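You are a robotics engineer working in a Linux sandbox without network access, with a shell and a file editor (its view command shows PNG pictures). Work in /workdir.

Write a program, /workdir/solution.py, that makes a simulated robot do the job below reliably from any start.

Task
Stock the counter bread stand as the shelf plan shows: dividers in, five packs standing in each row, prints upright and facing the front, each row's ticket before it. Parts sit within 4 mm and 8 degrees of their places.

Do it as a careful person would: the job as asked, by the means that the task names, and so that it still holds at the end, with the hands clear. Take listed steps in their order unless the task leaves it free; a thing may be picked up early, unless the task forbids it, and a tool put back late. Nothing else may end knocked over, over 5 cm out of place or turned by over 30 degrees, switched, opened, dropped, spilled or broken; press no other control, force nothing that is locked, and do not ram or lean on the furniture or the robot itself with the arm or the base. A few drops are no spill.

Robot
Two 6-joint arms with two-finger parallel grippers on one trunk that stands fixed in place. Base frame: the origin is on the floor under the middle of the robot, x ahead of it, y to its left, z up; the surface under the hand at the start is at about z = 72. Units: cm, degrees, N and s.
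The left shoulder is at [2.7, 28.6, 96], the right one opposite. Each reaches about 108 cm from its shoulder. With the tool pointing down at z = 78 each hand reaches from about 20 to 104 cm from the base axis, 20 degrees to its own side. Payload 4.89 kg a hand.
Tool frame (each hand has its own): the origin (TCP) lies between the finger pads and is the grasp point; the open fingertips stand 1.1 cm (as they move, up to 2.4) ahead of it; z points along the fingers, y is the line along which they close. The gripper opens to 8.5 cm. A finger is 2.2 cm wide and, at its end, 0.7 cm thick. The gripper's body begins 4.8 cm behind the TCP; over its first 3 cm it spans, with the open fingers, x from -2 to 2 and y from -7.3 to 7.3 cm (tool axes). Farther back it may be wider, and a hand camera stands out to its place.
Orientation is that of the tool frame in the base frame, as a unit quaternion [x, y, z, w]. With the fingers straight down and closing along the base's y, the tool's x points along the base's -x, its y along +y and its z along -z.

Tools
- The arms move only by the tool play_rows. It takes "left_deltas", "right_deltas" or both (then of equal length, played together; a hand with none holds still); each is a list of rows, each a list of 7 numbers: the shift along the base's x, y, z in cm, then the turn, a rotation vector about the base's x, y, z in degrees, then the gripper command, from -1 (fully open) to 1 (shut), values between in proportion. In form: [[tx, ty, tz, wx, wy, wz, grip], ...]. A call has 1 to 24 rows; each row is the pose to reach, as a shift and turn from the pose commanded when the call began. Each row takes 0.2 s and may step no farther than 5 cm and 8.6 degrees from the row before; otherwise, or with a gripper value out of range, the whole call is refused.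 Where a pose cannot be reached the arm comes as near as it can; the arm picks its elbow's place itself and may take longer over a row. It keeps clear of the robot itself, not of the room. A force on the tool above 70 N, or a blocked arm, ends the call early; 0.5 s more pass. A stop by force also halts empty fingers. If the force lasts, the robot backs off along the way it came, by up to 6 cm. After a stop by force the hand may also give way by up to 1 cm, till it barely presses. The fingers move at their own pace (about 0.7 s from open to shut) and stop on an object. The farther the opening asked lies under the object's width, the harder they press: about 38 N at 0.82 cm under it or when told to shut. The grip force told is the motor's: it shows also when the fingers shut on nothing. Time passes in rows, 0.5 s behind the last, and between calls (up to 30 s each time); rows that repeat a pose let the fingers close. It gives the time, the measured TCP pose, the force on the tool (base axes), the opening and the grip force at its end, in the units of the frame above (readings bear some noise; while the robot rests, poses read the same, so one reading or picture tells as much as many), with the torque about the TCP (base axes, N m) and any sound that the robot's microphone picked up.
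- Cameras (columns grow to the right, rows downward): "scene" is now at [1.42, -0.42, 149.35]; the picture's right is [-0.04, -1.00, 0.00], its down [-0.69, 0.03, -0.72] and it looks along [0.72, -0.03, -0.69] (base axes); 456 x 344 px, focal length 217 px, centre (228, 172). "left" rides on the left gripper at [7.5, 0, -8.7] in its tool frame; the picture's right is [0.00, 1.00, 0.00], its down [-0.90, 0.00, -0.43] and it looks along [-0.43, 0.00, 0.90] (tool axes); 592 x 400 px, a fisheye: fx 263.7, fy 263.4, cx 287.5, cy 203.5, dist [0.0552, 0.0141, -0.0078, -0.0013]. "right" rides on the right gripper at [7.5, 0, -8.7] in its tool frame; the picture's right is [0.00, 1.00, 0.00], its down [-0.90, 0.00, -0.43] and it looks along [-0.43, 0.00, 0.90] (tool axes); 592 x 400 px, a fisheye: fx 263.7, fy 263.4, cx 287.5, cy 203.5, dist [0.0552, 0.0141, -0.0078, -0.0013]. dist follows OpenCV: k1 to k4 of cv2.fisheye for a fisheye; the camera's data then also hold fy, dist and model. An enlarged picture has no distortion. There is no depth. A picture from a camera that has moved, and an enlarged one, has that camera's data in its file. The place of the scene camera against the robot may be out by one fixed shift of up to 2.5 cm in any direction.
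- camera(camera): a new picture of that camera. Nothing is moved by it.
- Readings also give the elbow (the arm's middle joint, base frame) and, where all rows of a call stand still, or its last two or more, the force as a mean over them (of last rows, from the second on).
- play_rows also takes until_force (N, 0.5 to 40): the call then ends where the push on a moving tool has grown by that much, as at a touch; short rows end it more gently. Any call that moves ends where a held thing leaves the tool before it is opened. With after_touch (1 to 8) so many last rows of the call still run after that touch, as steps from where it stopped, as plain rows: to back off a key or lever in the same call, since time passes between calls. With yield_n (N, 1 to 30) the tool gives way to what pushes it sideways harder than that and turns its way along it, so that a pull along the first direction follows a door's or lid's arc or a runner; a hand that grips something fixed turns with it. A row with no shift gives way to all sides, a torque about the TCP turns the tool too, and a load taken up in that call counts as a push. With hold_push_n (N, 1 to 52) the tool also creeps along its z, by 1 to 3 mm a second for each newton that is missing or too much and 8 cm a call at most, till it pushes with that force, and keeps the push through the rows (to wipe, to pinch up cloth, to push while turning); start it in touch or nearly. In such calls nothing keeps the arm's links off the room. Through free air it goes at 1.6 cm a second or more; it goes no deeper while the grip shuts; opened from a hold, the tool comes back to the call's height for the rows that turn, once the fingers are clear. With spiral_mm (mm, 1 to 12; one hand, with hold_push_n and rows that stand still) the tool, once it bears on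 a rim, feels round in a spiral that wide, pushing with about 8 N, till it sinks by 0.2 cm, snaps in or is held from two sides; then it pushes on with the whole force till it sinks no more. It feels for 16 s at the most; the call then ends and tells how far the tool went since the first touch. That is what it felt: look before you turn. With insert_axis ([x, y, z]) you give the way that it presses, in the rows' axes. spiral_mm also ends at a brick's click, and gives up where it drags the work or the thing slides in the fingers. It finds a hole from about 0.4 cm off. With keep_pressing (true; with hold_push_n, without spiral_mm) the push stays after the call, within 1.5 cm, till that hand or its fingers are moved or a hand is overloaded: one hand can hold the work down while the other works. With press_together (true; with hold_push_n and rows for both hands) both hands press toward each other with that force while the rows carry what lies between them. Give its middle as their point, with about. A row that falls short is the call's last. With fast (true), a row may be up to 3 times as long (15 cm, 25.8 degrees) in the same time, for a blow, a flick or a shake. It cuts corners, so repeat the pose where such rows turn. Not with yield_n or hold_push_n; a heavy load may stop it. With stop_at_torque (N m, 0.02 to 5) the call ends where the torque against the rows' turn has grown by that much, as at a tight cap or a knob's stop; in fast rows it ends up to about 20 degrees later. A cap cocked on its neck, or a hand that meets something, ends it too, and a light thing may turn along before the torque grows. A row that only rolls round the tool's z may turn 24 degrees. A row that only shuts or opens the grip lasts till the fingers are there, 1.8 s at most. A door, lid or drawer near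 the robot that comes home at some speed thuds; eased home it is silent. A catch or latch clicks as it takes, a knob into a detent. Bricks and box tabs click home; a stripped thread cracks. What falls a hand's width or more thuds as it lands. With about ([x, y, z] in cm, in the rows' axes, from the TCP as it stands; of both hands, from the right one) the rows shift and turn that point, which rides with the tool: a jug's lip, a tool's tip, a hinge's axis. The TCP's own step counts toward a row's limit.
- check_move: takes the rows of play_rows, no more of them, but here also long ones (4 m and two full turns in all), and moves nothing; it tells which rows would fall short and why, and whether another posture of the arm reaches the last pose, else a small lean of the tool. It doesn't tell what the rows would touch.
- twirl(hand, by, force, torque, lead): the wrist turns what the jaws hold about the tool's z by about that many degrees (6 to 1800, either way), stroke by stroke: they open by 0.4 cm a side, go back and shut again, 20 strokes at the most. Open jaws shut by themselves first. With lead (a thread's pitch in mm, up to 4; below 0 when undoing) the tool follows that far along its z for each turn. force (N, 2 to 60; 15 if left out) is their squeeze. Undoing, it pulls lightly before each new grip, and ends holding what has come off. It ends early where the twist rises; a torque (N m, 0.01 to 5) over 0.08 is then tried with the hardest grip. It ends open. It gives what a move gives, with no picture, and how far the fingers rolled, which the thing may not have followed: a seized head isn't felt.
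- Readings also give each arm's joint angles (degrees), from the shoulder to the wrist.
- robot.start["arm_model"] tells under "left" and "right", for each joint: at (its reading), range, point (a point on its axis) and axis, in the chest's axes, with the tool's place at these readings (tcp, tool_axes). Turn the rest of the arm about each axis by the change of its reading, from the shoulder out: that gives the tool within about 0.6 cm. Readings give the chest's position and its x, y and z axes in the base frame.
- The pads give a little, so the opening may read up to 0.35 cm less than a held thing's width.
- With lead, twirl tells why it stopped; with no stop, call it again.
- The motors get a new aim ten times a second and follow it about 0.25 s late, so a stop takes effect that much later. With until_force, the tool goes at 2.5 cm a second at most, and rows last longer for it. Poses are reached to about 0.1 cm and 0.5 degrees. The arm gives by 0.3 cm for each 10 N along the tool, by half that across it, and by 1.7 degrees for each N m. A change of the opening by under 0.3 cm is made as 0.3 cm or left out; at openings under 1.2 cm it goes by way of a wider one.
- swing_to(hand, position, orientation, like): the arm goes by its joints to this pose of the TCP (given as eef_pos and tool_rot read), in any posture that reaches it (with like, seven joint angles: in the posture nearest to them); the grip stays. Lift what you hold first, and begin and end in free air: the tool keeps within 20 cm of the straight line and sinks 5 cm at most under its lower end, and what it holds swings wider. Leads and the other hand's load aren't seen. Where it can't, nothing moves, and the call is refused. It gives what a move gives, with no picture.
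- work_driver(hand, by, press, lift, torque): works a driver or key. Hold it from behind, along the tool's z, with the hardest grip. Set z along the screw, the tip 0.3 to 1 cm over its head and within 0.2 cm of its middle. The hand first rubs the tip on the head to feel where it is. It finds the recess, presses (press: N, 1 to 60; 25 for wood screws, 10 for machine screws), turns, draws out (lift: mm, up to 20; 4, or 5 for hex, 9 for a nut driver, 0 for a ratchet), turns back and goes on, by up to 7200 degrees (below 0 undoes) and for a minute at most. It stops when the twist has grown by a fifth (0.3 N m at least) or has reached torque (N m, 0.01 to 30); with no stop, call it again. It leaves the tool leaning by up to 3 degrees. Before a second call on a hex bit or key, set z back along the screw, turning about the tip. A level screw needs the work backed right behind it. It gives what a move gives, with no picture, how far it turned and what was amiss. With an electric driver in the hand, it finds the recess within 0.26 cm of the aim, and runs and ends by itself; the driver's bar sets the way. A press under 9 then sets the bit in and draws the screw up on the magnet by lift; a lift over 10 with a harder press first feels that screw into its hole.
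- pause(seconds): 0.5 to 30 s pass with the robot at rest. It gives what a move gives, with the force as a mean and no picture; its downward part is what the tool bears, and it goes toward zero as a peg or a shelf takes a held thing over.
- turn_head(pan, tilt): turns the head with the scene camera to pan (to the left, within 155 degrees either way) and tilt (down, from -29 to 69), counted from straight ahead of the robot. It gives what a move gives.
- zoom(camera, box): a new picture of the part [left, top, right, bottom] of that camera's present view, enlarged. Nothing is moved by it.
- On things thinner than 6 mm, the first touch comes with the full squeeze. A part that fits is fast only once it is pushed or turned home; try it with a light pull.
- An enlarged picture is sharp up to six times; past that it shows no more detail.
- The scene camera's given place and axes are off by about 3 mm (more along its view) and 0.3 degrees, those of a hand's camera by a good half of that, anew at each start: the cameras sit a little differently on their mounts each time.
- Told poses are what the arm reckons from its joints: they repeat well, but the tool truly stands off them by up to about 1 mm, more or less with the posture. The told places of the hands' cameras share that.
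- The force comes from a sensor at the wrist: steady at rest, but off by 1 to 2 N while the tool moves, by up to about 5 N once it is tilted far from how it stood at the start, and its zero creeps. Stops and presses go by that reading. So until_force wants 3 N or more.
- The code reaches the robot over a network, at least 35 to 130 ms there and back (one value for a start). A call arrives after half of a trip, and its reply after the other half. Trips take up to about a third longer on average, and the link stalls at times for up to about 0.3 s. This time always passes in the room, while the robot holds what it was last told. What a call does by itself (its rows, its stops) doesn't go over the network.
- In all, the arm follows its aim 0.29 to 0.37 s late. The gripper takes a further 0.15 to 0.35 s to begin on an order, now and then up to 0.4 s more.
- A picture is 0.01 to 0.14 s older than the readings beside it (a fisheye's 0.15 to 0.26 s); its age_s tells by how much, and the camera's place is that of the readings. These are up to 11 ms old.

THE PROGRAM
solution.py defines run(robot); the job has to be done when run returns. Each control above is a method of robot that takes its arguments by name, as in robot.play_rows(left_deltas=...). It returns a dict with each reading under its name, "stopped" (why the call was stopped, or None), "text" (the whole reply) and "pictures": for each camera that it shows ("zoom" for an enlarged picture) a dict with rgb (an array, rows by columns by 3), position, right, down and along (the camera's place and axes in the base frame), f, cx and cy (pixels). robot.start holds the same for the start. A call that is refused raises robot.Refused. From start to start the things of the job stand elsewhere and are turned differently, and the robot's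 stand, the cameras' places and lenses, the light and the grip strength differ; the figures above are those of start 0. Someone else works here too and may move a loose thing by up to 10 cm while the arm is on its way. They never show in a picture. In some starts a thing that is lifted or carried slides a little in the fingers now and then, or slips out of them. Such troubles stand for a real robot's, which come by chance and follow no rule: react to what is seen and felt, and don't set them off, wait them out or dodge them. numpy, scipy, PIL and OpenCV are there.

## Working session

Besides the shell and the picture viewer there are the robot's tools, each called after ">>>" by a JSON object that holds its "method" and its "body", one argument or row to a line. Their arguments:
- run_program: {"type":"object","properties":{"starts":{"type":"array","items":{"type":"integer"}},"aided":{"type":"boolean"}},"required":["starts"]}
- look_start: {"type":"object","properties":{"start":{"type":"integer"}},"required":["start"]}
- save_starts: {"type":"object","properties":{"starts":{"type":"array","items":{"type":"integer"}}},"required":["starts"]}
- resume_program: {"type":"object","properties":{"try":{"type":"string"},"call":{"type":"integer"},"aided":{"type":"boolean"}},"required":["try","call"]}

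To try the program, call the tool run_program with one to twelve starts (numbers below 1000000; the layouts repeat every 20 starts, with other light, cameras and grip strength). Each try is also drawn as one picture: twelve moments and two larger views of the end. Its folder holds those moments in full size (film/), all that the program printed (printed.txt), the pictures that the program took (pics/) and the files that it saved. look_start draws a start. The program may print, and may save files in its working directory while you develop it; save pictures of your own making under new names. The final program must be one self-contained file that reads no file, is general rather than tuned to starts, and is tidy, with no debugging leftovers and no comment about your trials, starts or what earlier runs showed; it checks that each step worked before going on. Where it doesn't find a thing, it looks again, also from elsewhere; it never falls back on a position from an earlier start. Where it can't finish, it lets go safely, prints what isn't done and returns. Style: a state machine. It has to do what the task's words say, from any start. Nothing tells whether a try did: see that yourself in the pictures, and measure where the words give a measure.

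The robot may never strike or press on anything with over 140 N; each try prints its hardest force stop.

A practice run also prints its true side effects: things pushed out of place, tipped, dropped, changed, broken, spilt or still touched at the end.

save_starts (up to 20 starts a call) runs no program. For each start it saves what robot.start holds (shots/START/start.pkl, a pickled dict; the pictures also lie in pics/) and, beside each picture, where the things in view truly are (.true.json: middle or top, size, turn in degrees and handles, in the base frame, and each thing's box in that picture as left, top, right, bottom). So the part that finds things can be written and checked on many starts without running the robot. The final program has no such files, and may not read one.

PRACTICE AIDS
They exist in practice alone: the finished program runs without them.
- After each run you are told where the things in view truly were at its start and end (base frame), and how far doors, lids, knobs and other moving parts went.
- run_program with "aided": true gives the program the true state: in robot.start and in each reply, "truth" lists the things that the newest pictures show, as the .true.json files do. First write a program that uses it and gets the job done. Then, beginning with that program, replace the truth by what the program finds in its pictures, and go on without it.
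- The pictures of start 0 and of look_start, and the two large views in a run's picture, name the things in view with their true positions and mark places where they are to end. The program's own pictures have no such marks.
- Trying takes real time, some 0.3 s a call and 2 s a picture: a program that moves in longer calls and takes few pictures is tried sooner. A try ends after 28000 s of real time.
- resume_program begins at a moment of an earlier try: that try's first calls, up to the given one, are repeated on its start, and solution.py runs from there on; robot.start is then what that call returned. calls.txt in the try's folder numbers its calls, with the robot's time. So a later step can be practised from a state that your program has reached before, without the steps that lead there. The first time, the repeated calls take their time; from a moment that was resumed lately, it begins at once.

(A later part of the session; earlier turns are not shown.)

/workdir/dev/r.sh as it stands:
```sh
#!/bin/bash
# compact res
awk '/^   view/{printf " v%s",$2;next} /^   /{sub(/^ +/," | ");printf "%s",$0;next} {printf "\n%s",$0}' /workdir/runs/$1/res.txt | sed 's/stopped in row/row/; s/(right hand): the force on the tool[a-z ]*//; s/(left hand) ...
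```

>>> {"method": "run_program", "body": {
  "starts": [52,53,54,55,56,57,58,59,60,61,63,64]
}}

```text
start 52: the program ran to its end; ended at 1246 s after 546 calls; force stops 0; side effects: none; picture: runs/033_start52/film.png
truly, at the start (base frame, cm): counter bread stand middle [76.5, 1.0, 76.0], turned -90.0 degrees; row divider middle [71.3, -41.3, 75.3], turned -108.0 degrees; row divider middle [70.2, -44.7, 75.3], turned -108.0 degrees; fresh soft roll pack middle [58.0, -26.3, 75.7], turned -96.0 degrees; fresh soft roll pack middle [63.2, -26.8, 75.7], turned -96.0 degrees; fresh soft roll pack middle [68.4, -27.4, 75.7], turned -96.0 degrees; fresh soft roll pack middle [73.6, -27.9, 75.7], turned -96.0 degrees; fresh soft roll pack middle [78.6, -28.4, 75.7], turned -97.0 degrees; soft roll ticket middle [86.6, -42.1, 75.0], turned -96.0 degrees; fresh milk roll pack middle [65.0, 42.2, 75.7], turned -72.0 degrees; fresh milk roll pack middle [69.9, 43.8, 75.7], turned -72.0 degrees; fresh milk roll pack middle [74.8, 45.5, 75.7], turned -72.0 degrees; fresh milk roll pack middle [79.8, 47.1, 75.7], turned -72.0 degrees; fresh milk roll pack middle [84.6, 48.8, 75.7], turned -72.0 degrees; milk roll ticket middle [88.3, -27.0, 75.0], turned -96.0 degrees; fresh bean roll pack middle [68.9, 30.3, 75.7], turned -72.0 degrees
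truly, at the end (base frame, cm): counter bread stand middle [76.5, 1.0, 76.0], turned -90.0 degrees; row divider middle [78.4, 7.4, 76.9], turned -90.0 degrees; row divider middle [78.4, -5.3, 76.9], turned -90.0 degrees; fresh soft roll pack middle [85.2, 13.7, 77.7], turned -90.0 degrees; fresh soft roll pack middle [81.6, 13.6, 77.7], turned -89.0 degrees; fresh soft roll pack middle [78.0, 13.6, 77.7], turned -89.0 degrees; fresh soft roll pack middle [74.4, 13.6, 77.7], turned -89.0 degrees; fresh soft roll pack middle [70.8, 13.6, 77.7], turned -89.0 degrees; soft roll ticket middle [64.2, 13.7, 75.0], turned -90.0 degrees; fresh milk roll pack middle [85.1, 1.1, 77.7], turned -89.0 degrees; fresh milk roll pack middle [81.5, 1.1, 77.7], turned -88.0 degrees; fresh milk roll pack middle [77.9, 1.1, 77.7], turned -88.0 degrees; fresh milk roll pack middle [74.3, 1.1, 77.7], turned -88.0 degrees; fresh milk roll pack middle [70.7, 1.0, 77.7], turned -88.0 degrees; milk roll ticket middle [64.2, 1.0, 75.0], turned -90.0 degrees; fresh bean roll pack middle [85.2, -11.7, 77.7], turned -90.0 degrees
The stand is stocked.

start 53: the program ran to its end; ended at 1119 s after 493 calls; force stops 0; side effects: none; picture: runs/033_start53/film.png
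truly, at the start (base frame, cm): counter bread stand middle [73.4, 1.8, 76.0], turned -87.0 degrees; row divider middle [64.5, -39.7, 75.3], turned -93.0 degrees; row divider middle [64.3, -43.3, 75.3], turned -93.0 degrees; fresh soft roll pack middle [54.2, -29.6, 75.7], turned -86.0 degrees; fresh soft roll pack middle [59.4, -29.2, 75.7], turned -86.0 degrees; fresh soft roll pack middle [64.6, -28.8, 75.7], turned -86.0 degrees; fresh soft roll pack middle [69.8, -28.4, 75.7], turned -86.0 degrees; fresh soft roll pack middle [74.9, -28.0, 75.7], turned -86.0 degrees; soft roll ticket middle [83.7, -45.2, 75.0], turned -98.0 degrees; fresh milk roll pack middle [61.1, 46.8, 75.7], turned -94.0 degrees; fresh milk roll pack middle [66.3, 46.5, 75.7], turned -94.0 degrees; fresh milk roll pack middle [71.5, 46.1, 75.7], turned -94.0 degrees; fresh milk roll pack middle [76.7, 45.8, 75.7], turned -94.0 degrees; fresh milk roll pack middle [81.8, 45.5, 75.7], turned -94.0 degrees; milk roll ticket middle [85.8, -30.1, 75.0], turned -98.0 degrees; fresh bean roll pack middle [60.4, 34.3, 75.7], turned -94.0 degrees
truly, at the end (base frame, cm): counter bread stand middle [73.4, 1.8, 76.0], turned -87.0 degrees; row divider middle [74.9, 8.2, 76.9], turned -87.0 degrees; row divider middle [75.6, -4.4, 76.9], turned -87.0 degrees; fresh soft roll pack middle [81.3, 14.9, 77.7], turned -87.0 degrees; fresh soft roll pack middle [77.7, 14.7, 77.7], turned -86.0 degrees; fresh soft roll pack middle [74.1, 14.4, 77.7], turned -86.0 degrees; fresh soft roll pack middle [70.5, 14.2, 77.7], turned -86.0 degrees; fresh soft roll pack middle [67.0, 13.9, 77.7], turned -86.0 degrees; soft roll ticket middle [60.4, 14.1, 75.6], turned -87.0 degrees; fresh milk roll pack middle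 [82.1, 2.3, 77.7], turned -87.0 degrees; fresh milk roll pack middle [78.5, 2.0, 77.7], turned -85.0 degrees; fresh milk roll pack middle [74.9, 1.9, 77.7], turned -85.0 degrees; fresh milk roll pack middle [71.3, 1.7, 77.7], turned -85.0 degrees; fresh milk roll pack middle [67.7, 1.5, 77.7], turned -85.0 degrees; milk roll ticket middle [61.1, 1.0, 75.0], turned -86.0 degrees; fresh bean roll pack middle [82.8, -10.2, 77.7], turned -87.0 degrees
The stand is stocked.

start 54: the program ran to its end; ended at 1115 s after 480 calls; force stops 0; side effects: none; picture: runs/033_start54/film.png
truly, at the start (base frame, cm): counter bread stand middle [72.4, 1.1, 76.0], turned -95.0 degrees; row divider middle [73.6, -42.5, 75.3], turned -73.0 degrees; row divider middle [74.7, -46.0, 75.3], turned -73.0 degrees; fresh soft roll pack middle [60.9, -29.8, 75.7], turned -91.0 degrees; fresh soft roll pack middle [66.1, -29.9, 75.7], turned -91.0 degrees; fresh soft roll pack middle [71.3, -29.9, 75.7], turned -91.0 degrees; fresh soft roll pack middle [76.5, -29.9, 75.7], turned -91.0 degrees; fresh soft roll pack middle [81.6, -29.9, 75.7], turned -91.0 degrees; soft roll ticket middle [96.0, -43.7, 75.0], turned -99.0 degrees; fresh milk roll pack middle [74.5, 47.6, 75.7], turned -108.0 degrees; fresh milk roll pack middle [79.4, 46.0, 75.7], turned -108.0 degrees; fresh milk roll pack middle [84.4, 44.4, 75.7], turned -108.0 degrees; fresh milk roll pack middle [89.3, 42.9, 75.7], turned -108.0 degrees; fresh milk roll pack middle [94.2, 41.3, 75.7], turned -108.0 degrees; milk roll ticket middle [98.5, -28.7, 75.0], turned -99.0 degrees; fresh bean roll pack middle [70.7, 35.6, 75.7], turned -108.0 degrees
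truly, at the end (base frame, cm): counter bread stand middle [72.4, 1.1, 76.0], turned -95.0 degrees; row divider middle [74.9, 7.2, 76.9], turned -95.0 degrees; row divider middle [73.8, -5.4, 76.9], turned -95.0 degrees; fresh soft roll pack middle [82.2, 12.8, 77.7], turned -95.0 degrees; fresh soft roll pack middle [78.6, 13.2, 77.7], turned -94.0 degrees; fresh soft roll pack middle [75.1, 13.4, 77.7], turned -94.0 degrees; fresh soft roll pack middle [71.5, 13.8, 77.7], turned -94.0 degrees; fresh soft roll pack middle [67.9, 14.2, 77.7], turned -93.0 degrees; soft roll ticket middle [61.3, 14.7, 75.0], turned -95.0 degrees; fresh milk roll pack middle [81.1, 0.3, 77.7], turned -95.0 degrees; fresh milk roll pack middle [77.5, 0.6, 77.7], turned -94.0 degrees; fresh milk roll pack middle [73.9, 0.9, 77.7], turned -94.0 degrees; fresh milk roll pack middle [70.3, 1.4, 77.7], turned -93.0 degrees; fresh milk roll pack middle [66.7, 1.6, 77.7], turned -93.0 degrees; milk roll ticket middle [60.2, 2.1, 75.0], turned -95.0 degrees; fresh bean roll pack middle [80.0, -12.4, 77.7], turned -95.0 degrees
The stand is stocked.

start 55: the program ran to its end; ended at 1196 s after 565 calls; force stops 2, the hardest at 94 N; side effects: none; picture: runs/033_start55/film.png
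truly, at the start (base frame, cm): counter bread stand middle [75.9, 1.5, 76.0], turned -93.0 degrees; row divider middle [67.8, -40.7, 75.3], turned -79.0 degrees; row divider middle [68.5, -44.3, 75.3], turned -79.0 degrees; fresh soft roll pack middle [62.0, -29.9, 75.7], turned -88.0 degrees; fresh soft roll pack middle [67.1, -29.7, 75.7], turned -88.0 degrees; fresh soft roll pack middle [72.3, -29.5, 75.7], turned -88.0 degrees; fresh soft roll pack middle [77.5, -29.2, 75.7], turned -88.0 degrees; fresh soft roll pack middle [82.6, -29.0, 75.7], turned -88.0 degrees; soft roll ticket middle [94.6, -45.2, 75.0], turned -74.0 degrees; fresh milk roll pack middle [74.3, 48.6, 75.7], turned -109.0 degrees; fresh milk roll pack middle [79.2, 46.9, 75.7], turned -109.0 degrees; fresh milk roll pack middle [84.1, 45.2, 75.7], turned -109.0 degrees; fresh milk roll pack middle [89.0, 43.5, 75.7], turned -109.0 degrees; fresh milk roll pack middle [93.9, 41.9, 75.7], turned -110.0 degrees; milk roll ticket middle [90.3, -30.6, 75.0], turned -74.0 degrees; fresh bean roll pack middle [70.2, 36.7, 75.7], turned -109.0 degrees
truly, at the end (base frame, cm): counter bread stand middle [75.9, 1.5, 76.0], turned -93.0 degrees; row divider middle [78.2, 7.7, 76.9], turned -93.0 degrees; row divider middle [77.5, -4.9, 76.9], turned -93.0 degrees; fresh soft roll pack middle [85.3, 13.8, 77.7], turned -92.0 degrees; fresh soft roll pack middle [81.7, 13.9, 77.7], turned -93.0 degrees; fresh soft roll pack middle [78.1, 14.0, 77.7], turned -92.0 degrees; fresh soft roll pack middle [74.5, 14.2, 77.7], turned -92.0 degrees; fresh soft roll pack middle [71.0, 14.3, 77.7], turned -92.0 degrees; soft roll ticket middle [94.6, -45.2, 75.0], turned -73.0 degrees; fresh milk roll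 pack middle [84.6, 1.2, 77.7], turned -92.0 degrees; fresh milk roll pack middle [78.4, 47.2, 75.7], turned -109.0 degrees; fresh milk roll pack middle [83.9, 45.3, 75.7], turned -110.0 degrees; fresh milk roll pack middle [88.8, 43.6, 75.7], turned -110.0 degrees; fresh milk roll pack middle [93.7, 41.9, 75.7], turned -110.0 degrees; milk roll ticket middle [90.4, -30.6, 75.0], turned -74.0 degrees; fresh bean roll pack middle [83.9, -11.4, 77.7], turned -93.0 degrees
Trouble: the stand is not to be found.
Trouble: the step 'carry' does not succeed.
Trouble: the step 'carry' does not succeed.
Trouble: the step 'carry' does not succeed.
Not done: blue pack, blue pack, blue pack, blue pack, green ticket, blue ticket, pink ticket.

start 56: the program ran to its end; ended at 1083 s after 488 calls; force stops 0; side effects: none; picture: runs/033_start56/film.png
truly, at the start (base frame, cm): counter bread stand middle [76.9, -0.8, 76.0], turned -92.0 degrees; row divider middle [71.7, -39.3, 75.3], turned -84.0 degrees; row divider middle [72.1, -42.9, 75.3], turned -84.0 degrees; fresh soft roll pack middle [63.1, -28.7, 75.7], turned -90.0 degrees; fresh soft roll pack middle [68.2, -28.7, 75.7], turned -90.0 degrees; fresh soft roll pack middle [73.4, -28.7, 75.7], turned -90.0 degrees; fresh soft roll pack middle [78.7, -28.7, 75.7], turned -90.0 degrees; fresh soft roll pack middle [83.8, -28.7, 75.7], turned -91.0 degrees; soft roll ticket middle [91.8, -42.9, 75.0], turned -101.0 degrees; fresh milk roll pack middle [64.7, 42.6, 75.7], turned -78.0 degrees; fresh milk roll pack middle [69.8, 43.7, 75.7], turned -78.0 degrees; fresh milk roll pack middle [74.8, 44.8, 75.7], turned -78.0 degrees; fresh milk roll pack middle [79.9, 45.9, 75.7], turned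 -78.0 degrees; fresh milk roll pack middle [84.9, 47.0, 75.7], turned -79.0 degrees; milk roll ticket middle [94.8, -28.0, 75.0], turned -101.0 degrees; fresh bean roll pack middle [67.3, 30.4, 75.7], turned -78.0 degrees
truly, at the end (base frame, cm): counter bread stand middle [76.9, -0.8, 76.0], turned -92.0 degrees; row divider middle [79.0, 5.4, 76.9], turned -92.0 degrees; row divider middle [78.6, -7.1, 76.9], turned -92.0 degrees; fresh soft roll pack middle [86.1, 11.6, 77.7], turned -92.0 degrees; fresh soft roll pack middle [82.5, 11.7, 77.7], turned -91.0 degrees; fresh soft roll pack middle [78.9, 11.7, 77.7], turned -91.0 degrees; fresh soft roll pack middle [75.3, 11.9, 77.7], turned -92.0 degrees; fresh soft roll pack middle [71.7, 12.0, 77.7], turned -90.0 degrees; soft roll ticket middle [65.1, 12.2, 75.0], turned -92.0 degrees; fresh milk roll pack middle [85.6, -1.0, 77.7], turned -93.0 degrees; fresh milk roll pack middle [82.0, -0.9, 77.7], turned -91.0 degrees; fresh milk roll pack middle [78.4, -0.7, 77.7], turned -91.0 degrees; fresh milk roll pack middle [74.8, -0.6, 77.7], turned -90.0 degrees; fresh milk roll pack middle [71.2, -0.5, 77.7], turned -90.0 degrees; milk roll ticket middle [64.6, -0.4, 75.0], turned -93.0 degrees; fresh bean roll pack middle [85.1, -13.6, 77.7], turned -92.0 degrees
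The stand is stocked.

start 57: the program ran to its end; ended at 1000 s after 472 calls; force stops 0; side effects: none; picture: runs/033_start57/film.png
truly, at the start (base frame, cm): counter bread stand middle [81.2, 2.2, 76.0], turned -90.0 degrees; row divider middle [74.1, -42.1, 75.3], turned -102.0 degrees; row divider middle [73.4, -45.6, 75.3], turned -102.0 degrees; fresh soft roll pack middle [65.0, -28.9, 75.7], turned -86.0 degrees; fresh soft roll pack middle [70.2, -28.4, 75.7], turned -86.0 degrees; fresh soft roll pack middle [75.3, -28.0, 75.7], turned -86.0 degrees; fresh soft roll pack middle [80.5, -27.6, 75.7], turned -86.0 degrees; fresh soft roll pack middle [85.6, -27.1, 75.7], turned -86.0 degrees; soft roll ticket middle [102.1, -37.8, 75.0], turned -75.0 degrees; fresh milk roll pack middle [63.9, 42.5, 75.7], turned -90.0 degrees; fresh milk roll pack middle [69.1, 42.5, 75.7], turned -91.0 degrees; fresh milk roll pack middle [74.3, 42.5, 75.7], turned -90.0 degrees; fresh milk roll pack middle [79.5, 42.5, 75.7], turned -90.0 degrees; fresh milk roll pack middle [84.6, 42.5, 75.7], turned -91.0 degrees; milk roll ticket middle [98.0, -23.2, 75.0], turned -75.0 degrees; fresh bean roll pack middle [63.9, 30.0, 75.7], turned -90.0 degrees
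truly, at the end (base frame, cm): counter bread stand middle [81.2, 2.2, 76.0], turned -91.0 degrees; row divider middle [83.2, 8.5, 76.9], turned -91.0 degrees; row divider middle [83.0, -4.1, 76.9], turned -91.0 degrees; fresh soft roll pack middle [90.0, 14.5, 77.7], turned -90.0 degrees; fresh soft roll pack middle [86.3, 14.8, 77.7], turned -90.0 degrees; fresh soft roll pack middle [82.8, 14.7, 77.7], turned -90.0 degrees; fresh soft roll pack middle [79.2, 14.6, 77.7], turned -89.0 degrees; fresh soft roll pack middle [75.6, 14.8, 77.7], turned -89.0 degrees; soft roll ticket middle [102.1, -37.8, 75.0], turned -75.0 degrees; fresh milk roll pack middle [89.9, 2.3, 77.7], turned -90.0 degrees; fresh milk roll pack middle [67.8, 42.5, 75.7], turned -90.0 degrees; fresh milk roll pack middle [73.7, 42.5, 75.7], turned -92.0 degrees; fresh milk roll pack middle [78.9, 42.4, 75.7], turned -92.0 degrees; fresh milk roll pack middle [84.0, 42.4, 75.7], turned -92.0 degrees; milk roll ticket middle [98.0, -23.2, 75.0], turned -75.0 degrees; fresh bean roll pack middle [89.8, -10.5, 77.7], turned -90.0 degrees
Trouble: the stand is not to be found.
Trouble: no hand can bring the green ticket to its place.
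Trouble: no hand can bring the blue ticket to its place.
Trouble: no hand can bring the pink ticket to its place.
Not done: blue pack, blue pack, blue pack, blue pack, green ticket, blue ticket, pink ticket.

start 58: the program ran to its end; ended at 1180 s after 531 calls; force stops 0; side effects: none; picture: runs/033_start58/film.png
truly, at the start (base frame, cm): counter bread stand middle [76.9, -10.0, 76.0], turned -86.0 degrees; row divider middle [71.0, -53.1, 75.3], turned -69.0 degrees; row divider middle [72.3, -56.5, 75.3], turned -69.0 degrees; fresh soft roll pack middle [61.9, -40.4, 75.7], turned -85.0 degrees; fresh soft roll pack middle [67.1, -39.9, 75.7], turned -85.0 degrees; fresh soft roll pack middle [72.3, -39.4, 75.7], turned -85.0 degrees; fresh soft roll pack middle [77.5, -38.9, 75.7], turned -85.0 degrees; fresh soft roll pack middle [82.5, -38.4, 75.7], turned -86.0 degrees; soft roll ticket middle [94.8, -54.5, 75.0], turned -71.0 degrees; fresh milk roll pack middle [68.9, 33.2, 75.7], turned -71.0 degrees; fresh milk roll pack middle [73.8, 35.0, 75.7], turned -71.0 degrees; fresh milk roll pack middle [78.7, 36.7, 75.7], turned -71.0 degrees; fresh milk roll pack middle [83.6, 38.4, 75.7], turned -71.0 degrees; fresh milk roll pack middle [88.4, 40.1, 75.7], turned -71.0 degrees; milk roll ticket middle [89.9, -40.1, 75.0], turned -71.0 degrees; fresh bean roll pack middle [73.0, 21.4, 75.7], turned -71.0 degrees
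truly, at the end (base frame, cm): counter bread stand middle [76.9, -10.0, 76.0], turned -86.0 degrees; row divider middle [78.3, -3.5, 76.9], turned -86.0 degrees; row divider middle [79.3, -16.1, 76.9], turned -86.0 degrees; fresh soft roll pack middle [84.6, 3.3, 77.7], turned -86.0 degrees; fresh soft roll pack middle [81.1, 3.0, 77.7], turned -85.0 degrees; fresh soft roll pack middle [77.5, 2.7, 77.7], turned -85.0 degrees; fresh soft roll pack middle [73.9, 2.5, 77.7], turned -85.0 degrees; fresh soft roll pack middle [70.3, 2.2, 77.7], turned -84.0 degrees; soft roll ticket middle [63.7, 1.7, 75.0], turned -86.0 degrees; fresh milk roll pack middle [85.6, -9.0, 77.7], turned -86.0 degrees; fresh milk roll pack middle [82.1, -9.4, 77.7], turned -86.0 degrees; fresh milk roll pack middle [78.5, -9.7, 77.7], turned -87.0 degrees; fresh milk roll pack middle [74.9, -10.0, 77.7], turned -84.0 degrees; fresh milk roll pack middle [71.3, -10.3, 77.7], turned -83.0 degrees; milk roll ticket middle [64.7, -10.9, 75.0], turned -85.0 degrees; fresh bean roll pack middle [86.6, -21.8, 77.7], turned -86.0 degrees
The stand is stocked.

start 59: the program ran to its end; ended at 1080 s after 475 calls; force stops 0; side effects: none; picture: runs/033_start59/film.png
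truly, at the start (base frame, cm): counter bread stand middle [73.7, -8.9, 76.0], turned -87.0 degrees; row divider middle [75.3, -52.2, 75.3], turned -117.0 degrees; row divider middle [73.7, -55.4, 75.3], turned -117.0 degrees; fresh soft roll pack middle [64.9, -38.4, 75.7], turned -86.0 degrees; fresh soft roll pack middle [70.0, -38.0, 75.7], turned -86.0 degrees; fresh soft roll pack middle [75.2, -37.6, 75.7], turned -86.0 degrees; fresh soft roll pack middle [80.4, -37.2, 75.7], turned -86.0 degrees; fresh soft roll pack middle [85.5, -36.9, 75.7], turned -87.0 degrees; soft roll ticket middle [95.5, -50.6, 75.0], turned -103.0 degrees; fresh milk roll pack middle [67.8, 33.7, 75.7], turned -88.0 degrees; fresh milk roll pack middle [73.0, 33.9, 75.7], turned -88.0 degrees; fresh milk roll pack middle [78.2, 34.2, 75.7], turned -88.0 degrees; fresh milk roll pack middle [83.4, 34.4, 75.7], turned -88.0 degrees; fresh milk roll pack middle [88.5, 34.7, 75.7], turned -88.0 degrees; milk roll ticket middle [99.0, -35.8, 75.0], turned -103.0 degrees; fresh bean roll pack middle [68.4, 21.2, 75.7], turned -88.0 degrees
truly, at the end (base frame, cm): counter bread stand middle [73.7, -9.0, 76.0], turned -87.0 degrees; row divider middle [75.3, -2.6, 76.9], turned -87.0 degrees; row divider middle [75.9, -15.2, 76.9], turned -87.0 degrees; fresh soft roll pack middle [81.8, 4.0, 77.7], turned -87.0 degrees; fresh soft roll pack middle [78.2, 3.8, 77.7], turned -87.0 degrees; fresh soft roll pack middle [74.6, 3.6, 77.7], turned -86.0 degrees; fresh soft roll pack middle [71.0, 3.6, 77.7], turned -86.0 degrees; fresh soft roll pack middle [67.5, 3.3, 77.7], turned -86.0 degrees; soft roll ticket middle [60.8, 3.0, 75.0], turned -87.0 degrees; fresh milk roll pack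 middle [82.3, -8.6, 77.7], turned -87.0 degrees; fresh milk roll pack middle [78.7, -8.8, 77.7], turned -86.0 degrees; fresh milk roll pack middle [75.2, -8.9, 77.7], turned -86.0 degrees; fresh milk roll pack middle [71.6, -9.0, 77.7], turned -85.0 degrees; fresh milk roll pack middle [68.0, -9.2, 77.7], turned -86.0 degrees; milk roll ticket middle [61.4, -9.5, 75.0], turned -87.0 degrees; fresh bean roll pack middle [82.9, -21.2, 77.7], turned -87.0 degrees
The stand is stocked.

start 60: the program ran to its end; ended at 1150 s after 513 calls; force stops 0; side effects: none; picture: runs/033_start60/film.png
truly, at the start (base frame, cm): counter bread stand middle [76.9, -5.4, 76.0], turned -95.0 degrees; row divider middle [80.9, -47.7, 75.3], turned -74.0 degrees; row divider middle [81.9, -51.1, 75.3], turned -74.0 degrees; fresh soft roll pack middle [68.1, -35.3, 75.7], turned -86.0 degrees; fresh soft roll pack middle [73.3, -34.9, 75.7], turned -86.0 degrees; fresh soft roll pack middle [78.5, -34.4, 75.7], turned -86.0 degrees; fresh soft roll pack middle [83.7, -34.0, 75.7], turned -86.0 degrees; fresh soft roll pack middle [88.8, -33.6, 75.7], turned -86.0 degrees; soft roll ticket middle [98.6, -41.4, 75.0], turned -122.0 degrees; fresh milk roll pack middle [69.3, 40.8, 75.7], turned -88.0 degrees; fresh milk roll pack middle [74.5, 41.0, 75.7], turned -88.0 degrees; fresh milk roll pack middle [79.6, 41.3, 75.7], turned -88.0 degrees; fresh milk roll pack middle [84.8, 41.5, 75.7], turned -88.0 degrees; fresh milk roll pack middle [89.9, 41.8, 75.7], turned -88.0 degrees; milk roll ticket middle [106.7, -28.5, 75.0], turned -122.0 degrees; fresh bean roll pack middle [69.8, 28.3, 75.7], turned -88.0 degrees
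truly, at the end (base frame, cm): counter bread stand middle [76.9, -5.4, 76.0], turned -95.0 degrees; row divider middle [79.4, 0.6, 76.9], turned -95.0 degrees; row divider middle [78.3, -11.9, 76.9], turned -95.0 degrees; fresh soft roll pack middle [86.7, 6.3, 77.7], turned -95.0 degrees; fresh soft roll pack middle [83.1, 6.6, 77.7], turned -94.0 degrees; fresh soft roll pack middle [79.5, 6.9, 77.7], turned -94.0 degrees; fresh soft roll pack middle [75.9, 7.3, 77.7], turned -94.0 degrees; fresh soft roll pack middle [72.4, 7.5, 77.7], turned -94.0 degrees; soft roll ticket middle [65.8, 8.1, 75.0], turned -95.0 degrees; fresh milk roll pack middle [85.6, -6.3, 77.7], turned -95.0 degrees; fresh milk roll pack middle [82.0, -5.9, 77.7], turned -93.0 degrees; fresh milk roll pack middle [78.5, -5.6, 77.7], turned -93.0 degrees; fresh milk roll pack middle [74.9, -5.3, 77.7], turned -93.0 degrees; fresh milk roll pack middle [71.3, -4.9, 77.7], turned -93.0 degrees; milk roll ticket middle [64.8, -4.5, 75.0], turned -95.0 degrees; fresh bean roll pack middle [84.6, -18.7, 77.7], turned -95.0 degrees
The stand is stocked.

start 61: the program ran to its end; ended at 1143 s after 497 calls; force stops 0; side effects: none; picture: runs/033_start61/film.png
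truly, at the start (base frame, cm): counter bread stand middle [83.8, -2.9, 76.0], turned -90.0 degrees; row divider middle [74.5, -49.7, 75.3], turned -102.0 degrees; row divider middle [73.7, -53.3, 75.3], turned -102.0 degrees; fresh soft roll pack middle [62.1, -34.8, 75.7], turned -94.0 degrees; fresh soft roll pack middle [67.3, -35.1, 75.7], turned -94.0 degrees; fresh soft roll pack middle [72.4, -35.4, 75.7], turned -94.0 degrees; fresh soft roll pack middle [77.6, -35.7, 75.7], turned -94.0 degrees; fresh soft roll pack middle [82.7, -36.0, 75.7], turned -94.0 degrees; soft roll ticket middle [96.5, -42.3, 75.0], turned -108.0 degrees; fresh milk roll pack middle [65.0, 38.3, 75.7], turned -76.0 degrees; fresh milk roll pack middle [70.0, 39.5, 75.7], turned -76.0 degrees; fresh milk roll pack middle [75.0, 40.8, 75.7], turned -76.0 degrees; fresh milk roll pack middle [80.1, 42.1, 75.7], turned -76.0 degrees; fresh milk roll pack middle [85.1, 43.3, 75.7], turned -77.0 degrees; milk roll ticket middle [101.2, -27.9, 75.0], turned -108.0 degrees; fresh bean roll pack middle [68.0, 26.1, 75.7], turned -76.0 degrees
truly, at the end (base frame, cm): counter bread stand middle [83.8, -2.9, 76.0], turned -90.0 degrees; row divider middle [85.7, 3.5, 76.9], turned -90.0 degrees; row divider middle [85.7, -9.2, 76.9], turned -90.0 degrees; fresh soft roll pack middle [92.4, 9.9, 77.7], turned -89.0 degrees; fresh soft roll pack middle [88.8, 9.7, 77.7], turned -89.0 degrees; fresh soft roll pack middle [85.3, 9.7, 77.7], turned -89.0 degrees; fresh soft roll pack middle [81.7, 9.8, 77.7], turned -89.0 degrees; fresh soft roll pack middle [78.1, 9.7, 77.7], turned -88.0 degrees; soft roll ticket middle [71.5, 9.7, 75.0], turned -90.0 degrees; fresh milk roll pack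 middle [92.5, -2.8, 77.7], turned -90.0 degrees; fresh milk roll pack middle [88.9, -2.9, 77.7], turned -90.0 degrees; fresh milk roll pack middle [85.3, -2.8, 77.7], turned -88.0 degrees; fresh milk roll pack middle [81.7, -2.9, 77.7], turned -88.0 degrees; fresh milk roll pack middle [78.1, -2.9, 77.7], turned -88.0 degrees; milk roll ticket middle [71.5, -2.9, 75.0], turned -90.0 degrees; fresh bean roll pack middle [92.5, -15.5, 77.7], turned -90.0 degrees
The stand is stocked.

start 63: the program ran to its end; ended at 528 s after 259 calls; force stops 0; side effects: none; picture: runs/033_start63/film.png
truly, at the start (base frame, cm): counter bread stand middle [82.2, 1.1, 76.0], turned 170.0 degrees; row divider middle [79.6, -39.9, 75.3], turned -81.0 degrees; row divider middle [80.1, -43.4, 75.3], turned -81.0 degrees; fresh soft roll pack middle [67.1, -25.4, 75.7], turned -87.0 degrees; fresh soft roll pack middle [72.3, -25.1, 75.7], turned -87.0 degrees; fresh soft roll pack middle [77.4, -24.8, 75.7], turned -87.0 degrees; fresh soft roll pack middle [82.6, -24.4, 75.7], turned -87.0 degrees; fresh soft roll pack middle [87.7, -24.1, 75.7], turned -87.0 degrees; soft roll ticket middle [98.0, -35.5, 75.0], turned -123.0 degrees; fresh milk roll pack middle [73.0, 43.0, 75.7], turned -91.0 degrees; fresh milk roll pack middle [78.2, 42.9, 75.7], turned -92.0 degrees; fresh milk roll pack middle [83.4, 42.8, 75.7], turned -91.0 degrees; fresh milk roll pack middle [88.6, 42.7, 75.7], turned -91.0 degrees; fresh milk roll pack middle [93.7, 42.6, 75.7], turned -92.0 degrees; milk roll ticket middle [106.3, -22.7, 75.0], turned -123.0 degrees; fresh bean roll pack middle [72.7, 30.5, 75.7], turned -91.0 degrees
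truly, at the end (base frame, cm): counter bread stand middle [82.2, 1.1, 76.0], turned 170.0 degrees; row divider middle [79.5, -39.8, 75.3], turned -81.0 degrees; row divider middle [80.1, -43.4, 75.3], turned -81.0 degrees; fresh soft roll pack middle [67.1, -25.4, 75.7], turned -87.0 degrees; fresh soft roll pack middle [72.3, -25.1, 75.7], turned -87.0 degrees; fresh soft roll pack middle [77.4, -24.8, 75.7], turned -87.0 degrees; fresh soft roll pack middle [82.6, -24.4, 75.7], turned -87.0 degrees; fresh soft roll pack middle [87.7, -24.1, 75.7], turned -87.0 degrees; soft roll ticket middle [98.0, -35.5, 75.0], turned -123.0 degrees; fresh milk roll pack middle [73.0, 43.0, 75.7], turned -91.0 degrees; fresh milk roll pack middle [78.2, 42.9, 75.7], turned -92.0 degrees; fresh milk roll pack middle [83.4, 42.8, 75.7], turned -91.0 degrees; fresh milk roll pack middle [88.6, 42.7, 75.7], turned -91.0 degrees; fresh milk roll pack middle [93.7, 42.6, 75.7], turned -92.0 degrees; milk roll ticket middle [106.3, -22.7, 75.0], turned -123.0 degrees; fresh bean roll pack middle [72.7, 30.5, 75.7], turned -91.0 degrees
Trouble: the step 'carry' does not succeed.
Not done: divider, divider, green pack, green pack, green pack, green pack, green pack, pink pack, pink pack, pink pack, pink pack, pink pack, blue pack, blue pack, blue pack, blue pack, blue pack, green ticket, blue ticket, pink ticket.

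start 64: the program ran to its end; ended at 1615 s after 681 calls; force stops 0; side effects: none; picture: runs/033_start64/film.png
truly, at the start (base frame, cm): counter bread stand middle [78.3, -0.5, 76.0], turned -171.0 degrees; row divider middle [71.1, -39.1, 75.3], turned -118.0 degrees; row divider middle [69.4, -42.3, 75.3], turned -118.0 degrees; fresh soft roll pack middle [60.6, -24.9, 75.7], turned -90.0 degrees; fresh soft roll pack middle [65.8, -24.8, 75.7], turned -90.0 degrees; fresh soft roll pack middle [71.0, -24.7, 75.7], turned -90.0 degrees; fresh soft roll pack middle [76.2, -24.7, 75.7], turned -90.0 degrees; fresh soft roll pack middle [81.3, -24.6, 75.7], turned -90.0 degrees; soft roll ticket middle [95.4, -38.7, 75.0], turned -86.0 degrees; fresh milk roll pack middle [71.6, 41.9, 75.7], turned -82.0 degrees; fresh milk roll pack middle [76.8, 42.7, 75.7], turned -82.0 degrees; fresh milk roll pack middle [81.9, 43.4, 75.7], turned -82.0 degrees; fresh milk roll pack middle [87.0, 44.2, 75.7], turned -82.0 degrees; fresh milk roll pack middle [92.1, 44.9, 75.7], turned -83.0 degrees; milk roll ticket middle [94.3, -23.6, 75.0], turned -86.0 degrees; fresh bean roll pack middle [73.4, 29.5, 75.7], turned -82.0 degrees
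truly, at the end (base frame, cm): counter bread stand middle [78.3, -0.5, 76.0], turned -171.0 degrees; row divider middle [72.3, -3.3, 76.9], turned -171.0 degrees; row divider middle [84.8, -1.3, 76.9], turned -171.0 degrees; fresh soft roll pack middle [92.1, -7.1, 77.7], turned -172.0 degrees; fresh soft roll pack middle [91.7, -3.5, 77.7], turned -171.0 degrees; fresh soft roll pack middle [91.0, 0.0, 77.7], turned -170.0 degrees; fresh soft roll pack middle [90.5, 3.6, 77.7], turned -171.0 degrees; fresh soft roll pack middle [89.9, 7.1, 77.7], turned -171.0 degrees; soft roll ticket middle [88.8, 13.6, 75.0], turned -171.0 degrees; fresh milk roll pack middle [79.7, -9.0, 77.7], turned -171.0 degrees; fresh milk roll pack middle [79.1, -5.5, 77.7], turned -171.0 degrees; fresh milk roll pack middle [78.6, -1.9, 77.7], turned -170.0 degrees; fresh milk roll pack middle [78.1, 1.7, 77.7], turned -170.0 degrees; fresh milk roll pack middle [77.5, 5.2, 77.7], turned -170.0 degrees; milk roll ticket middle [76.3, 11.6, 75.0], turned -170.0 degrees; fresh bean roll pack middle [67.2, -11.0, 77.7], turned -170.0 degrees
The stand is stocked.
```

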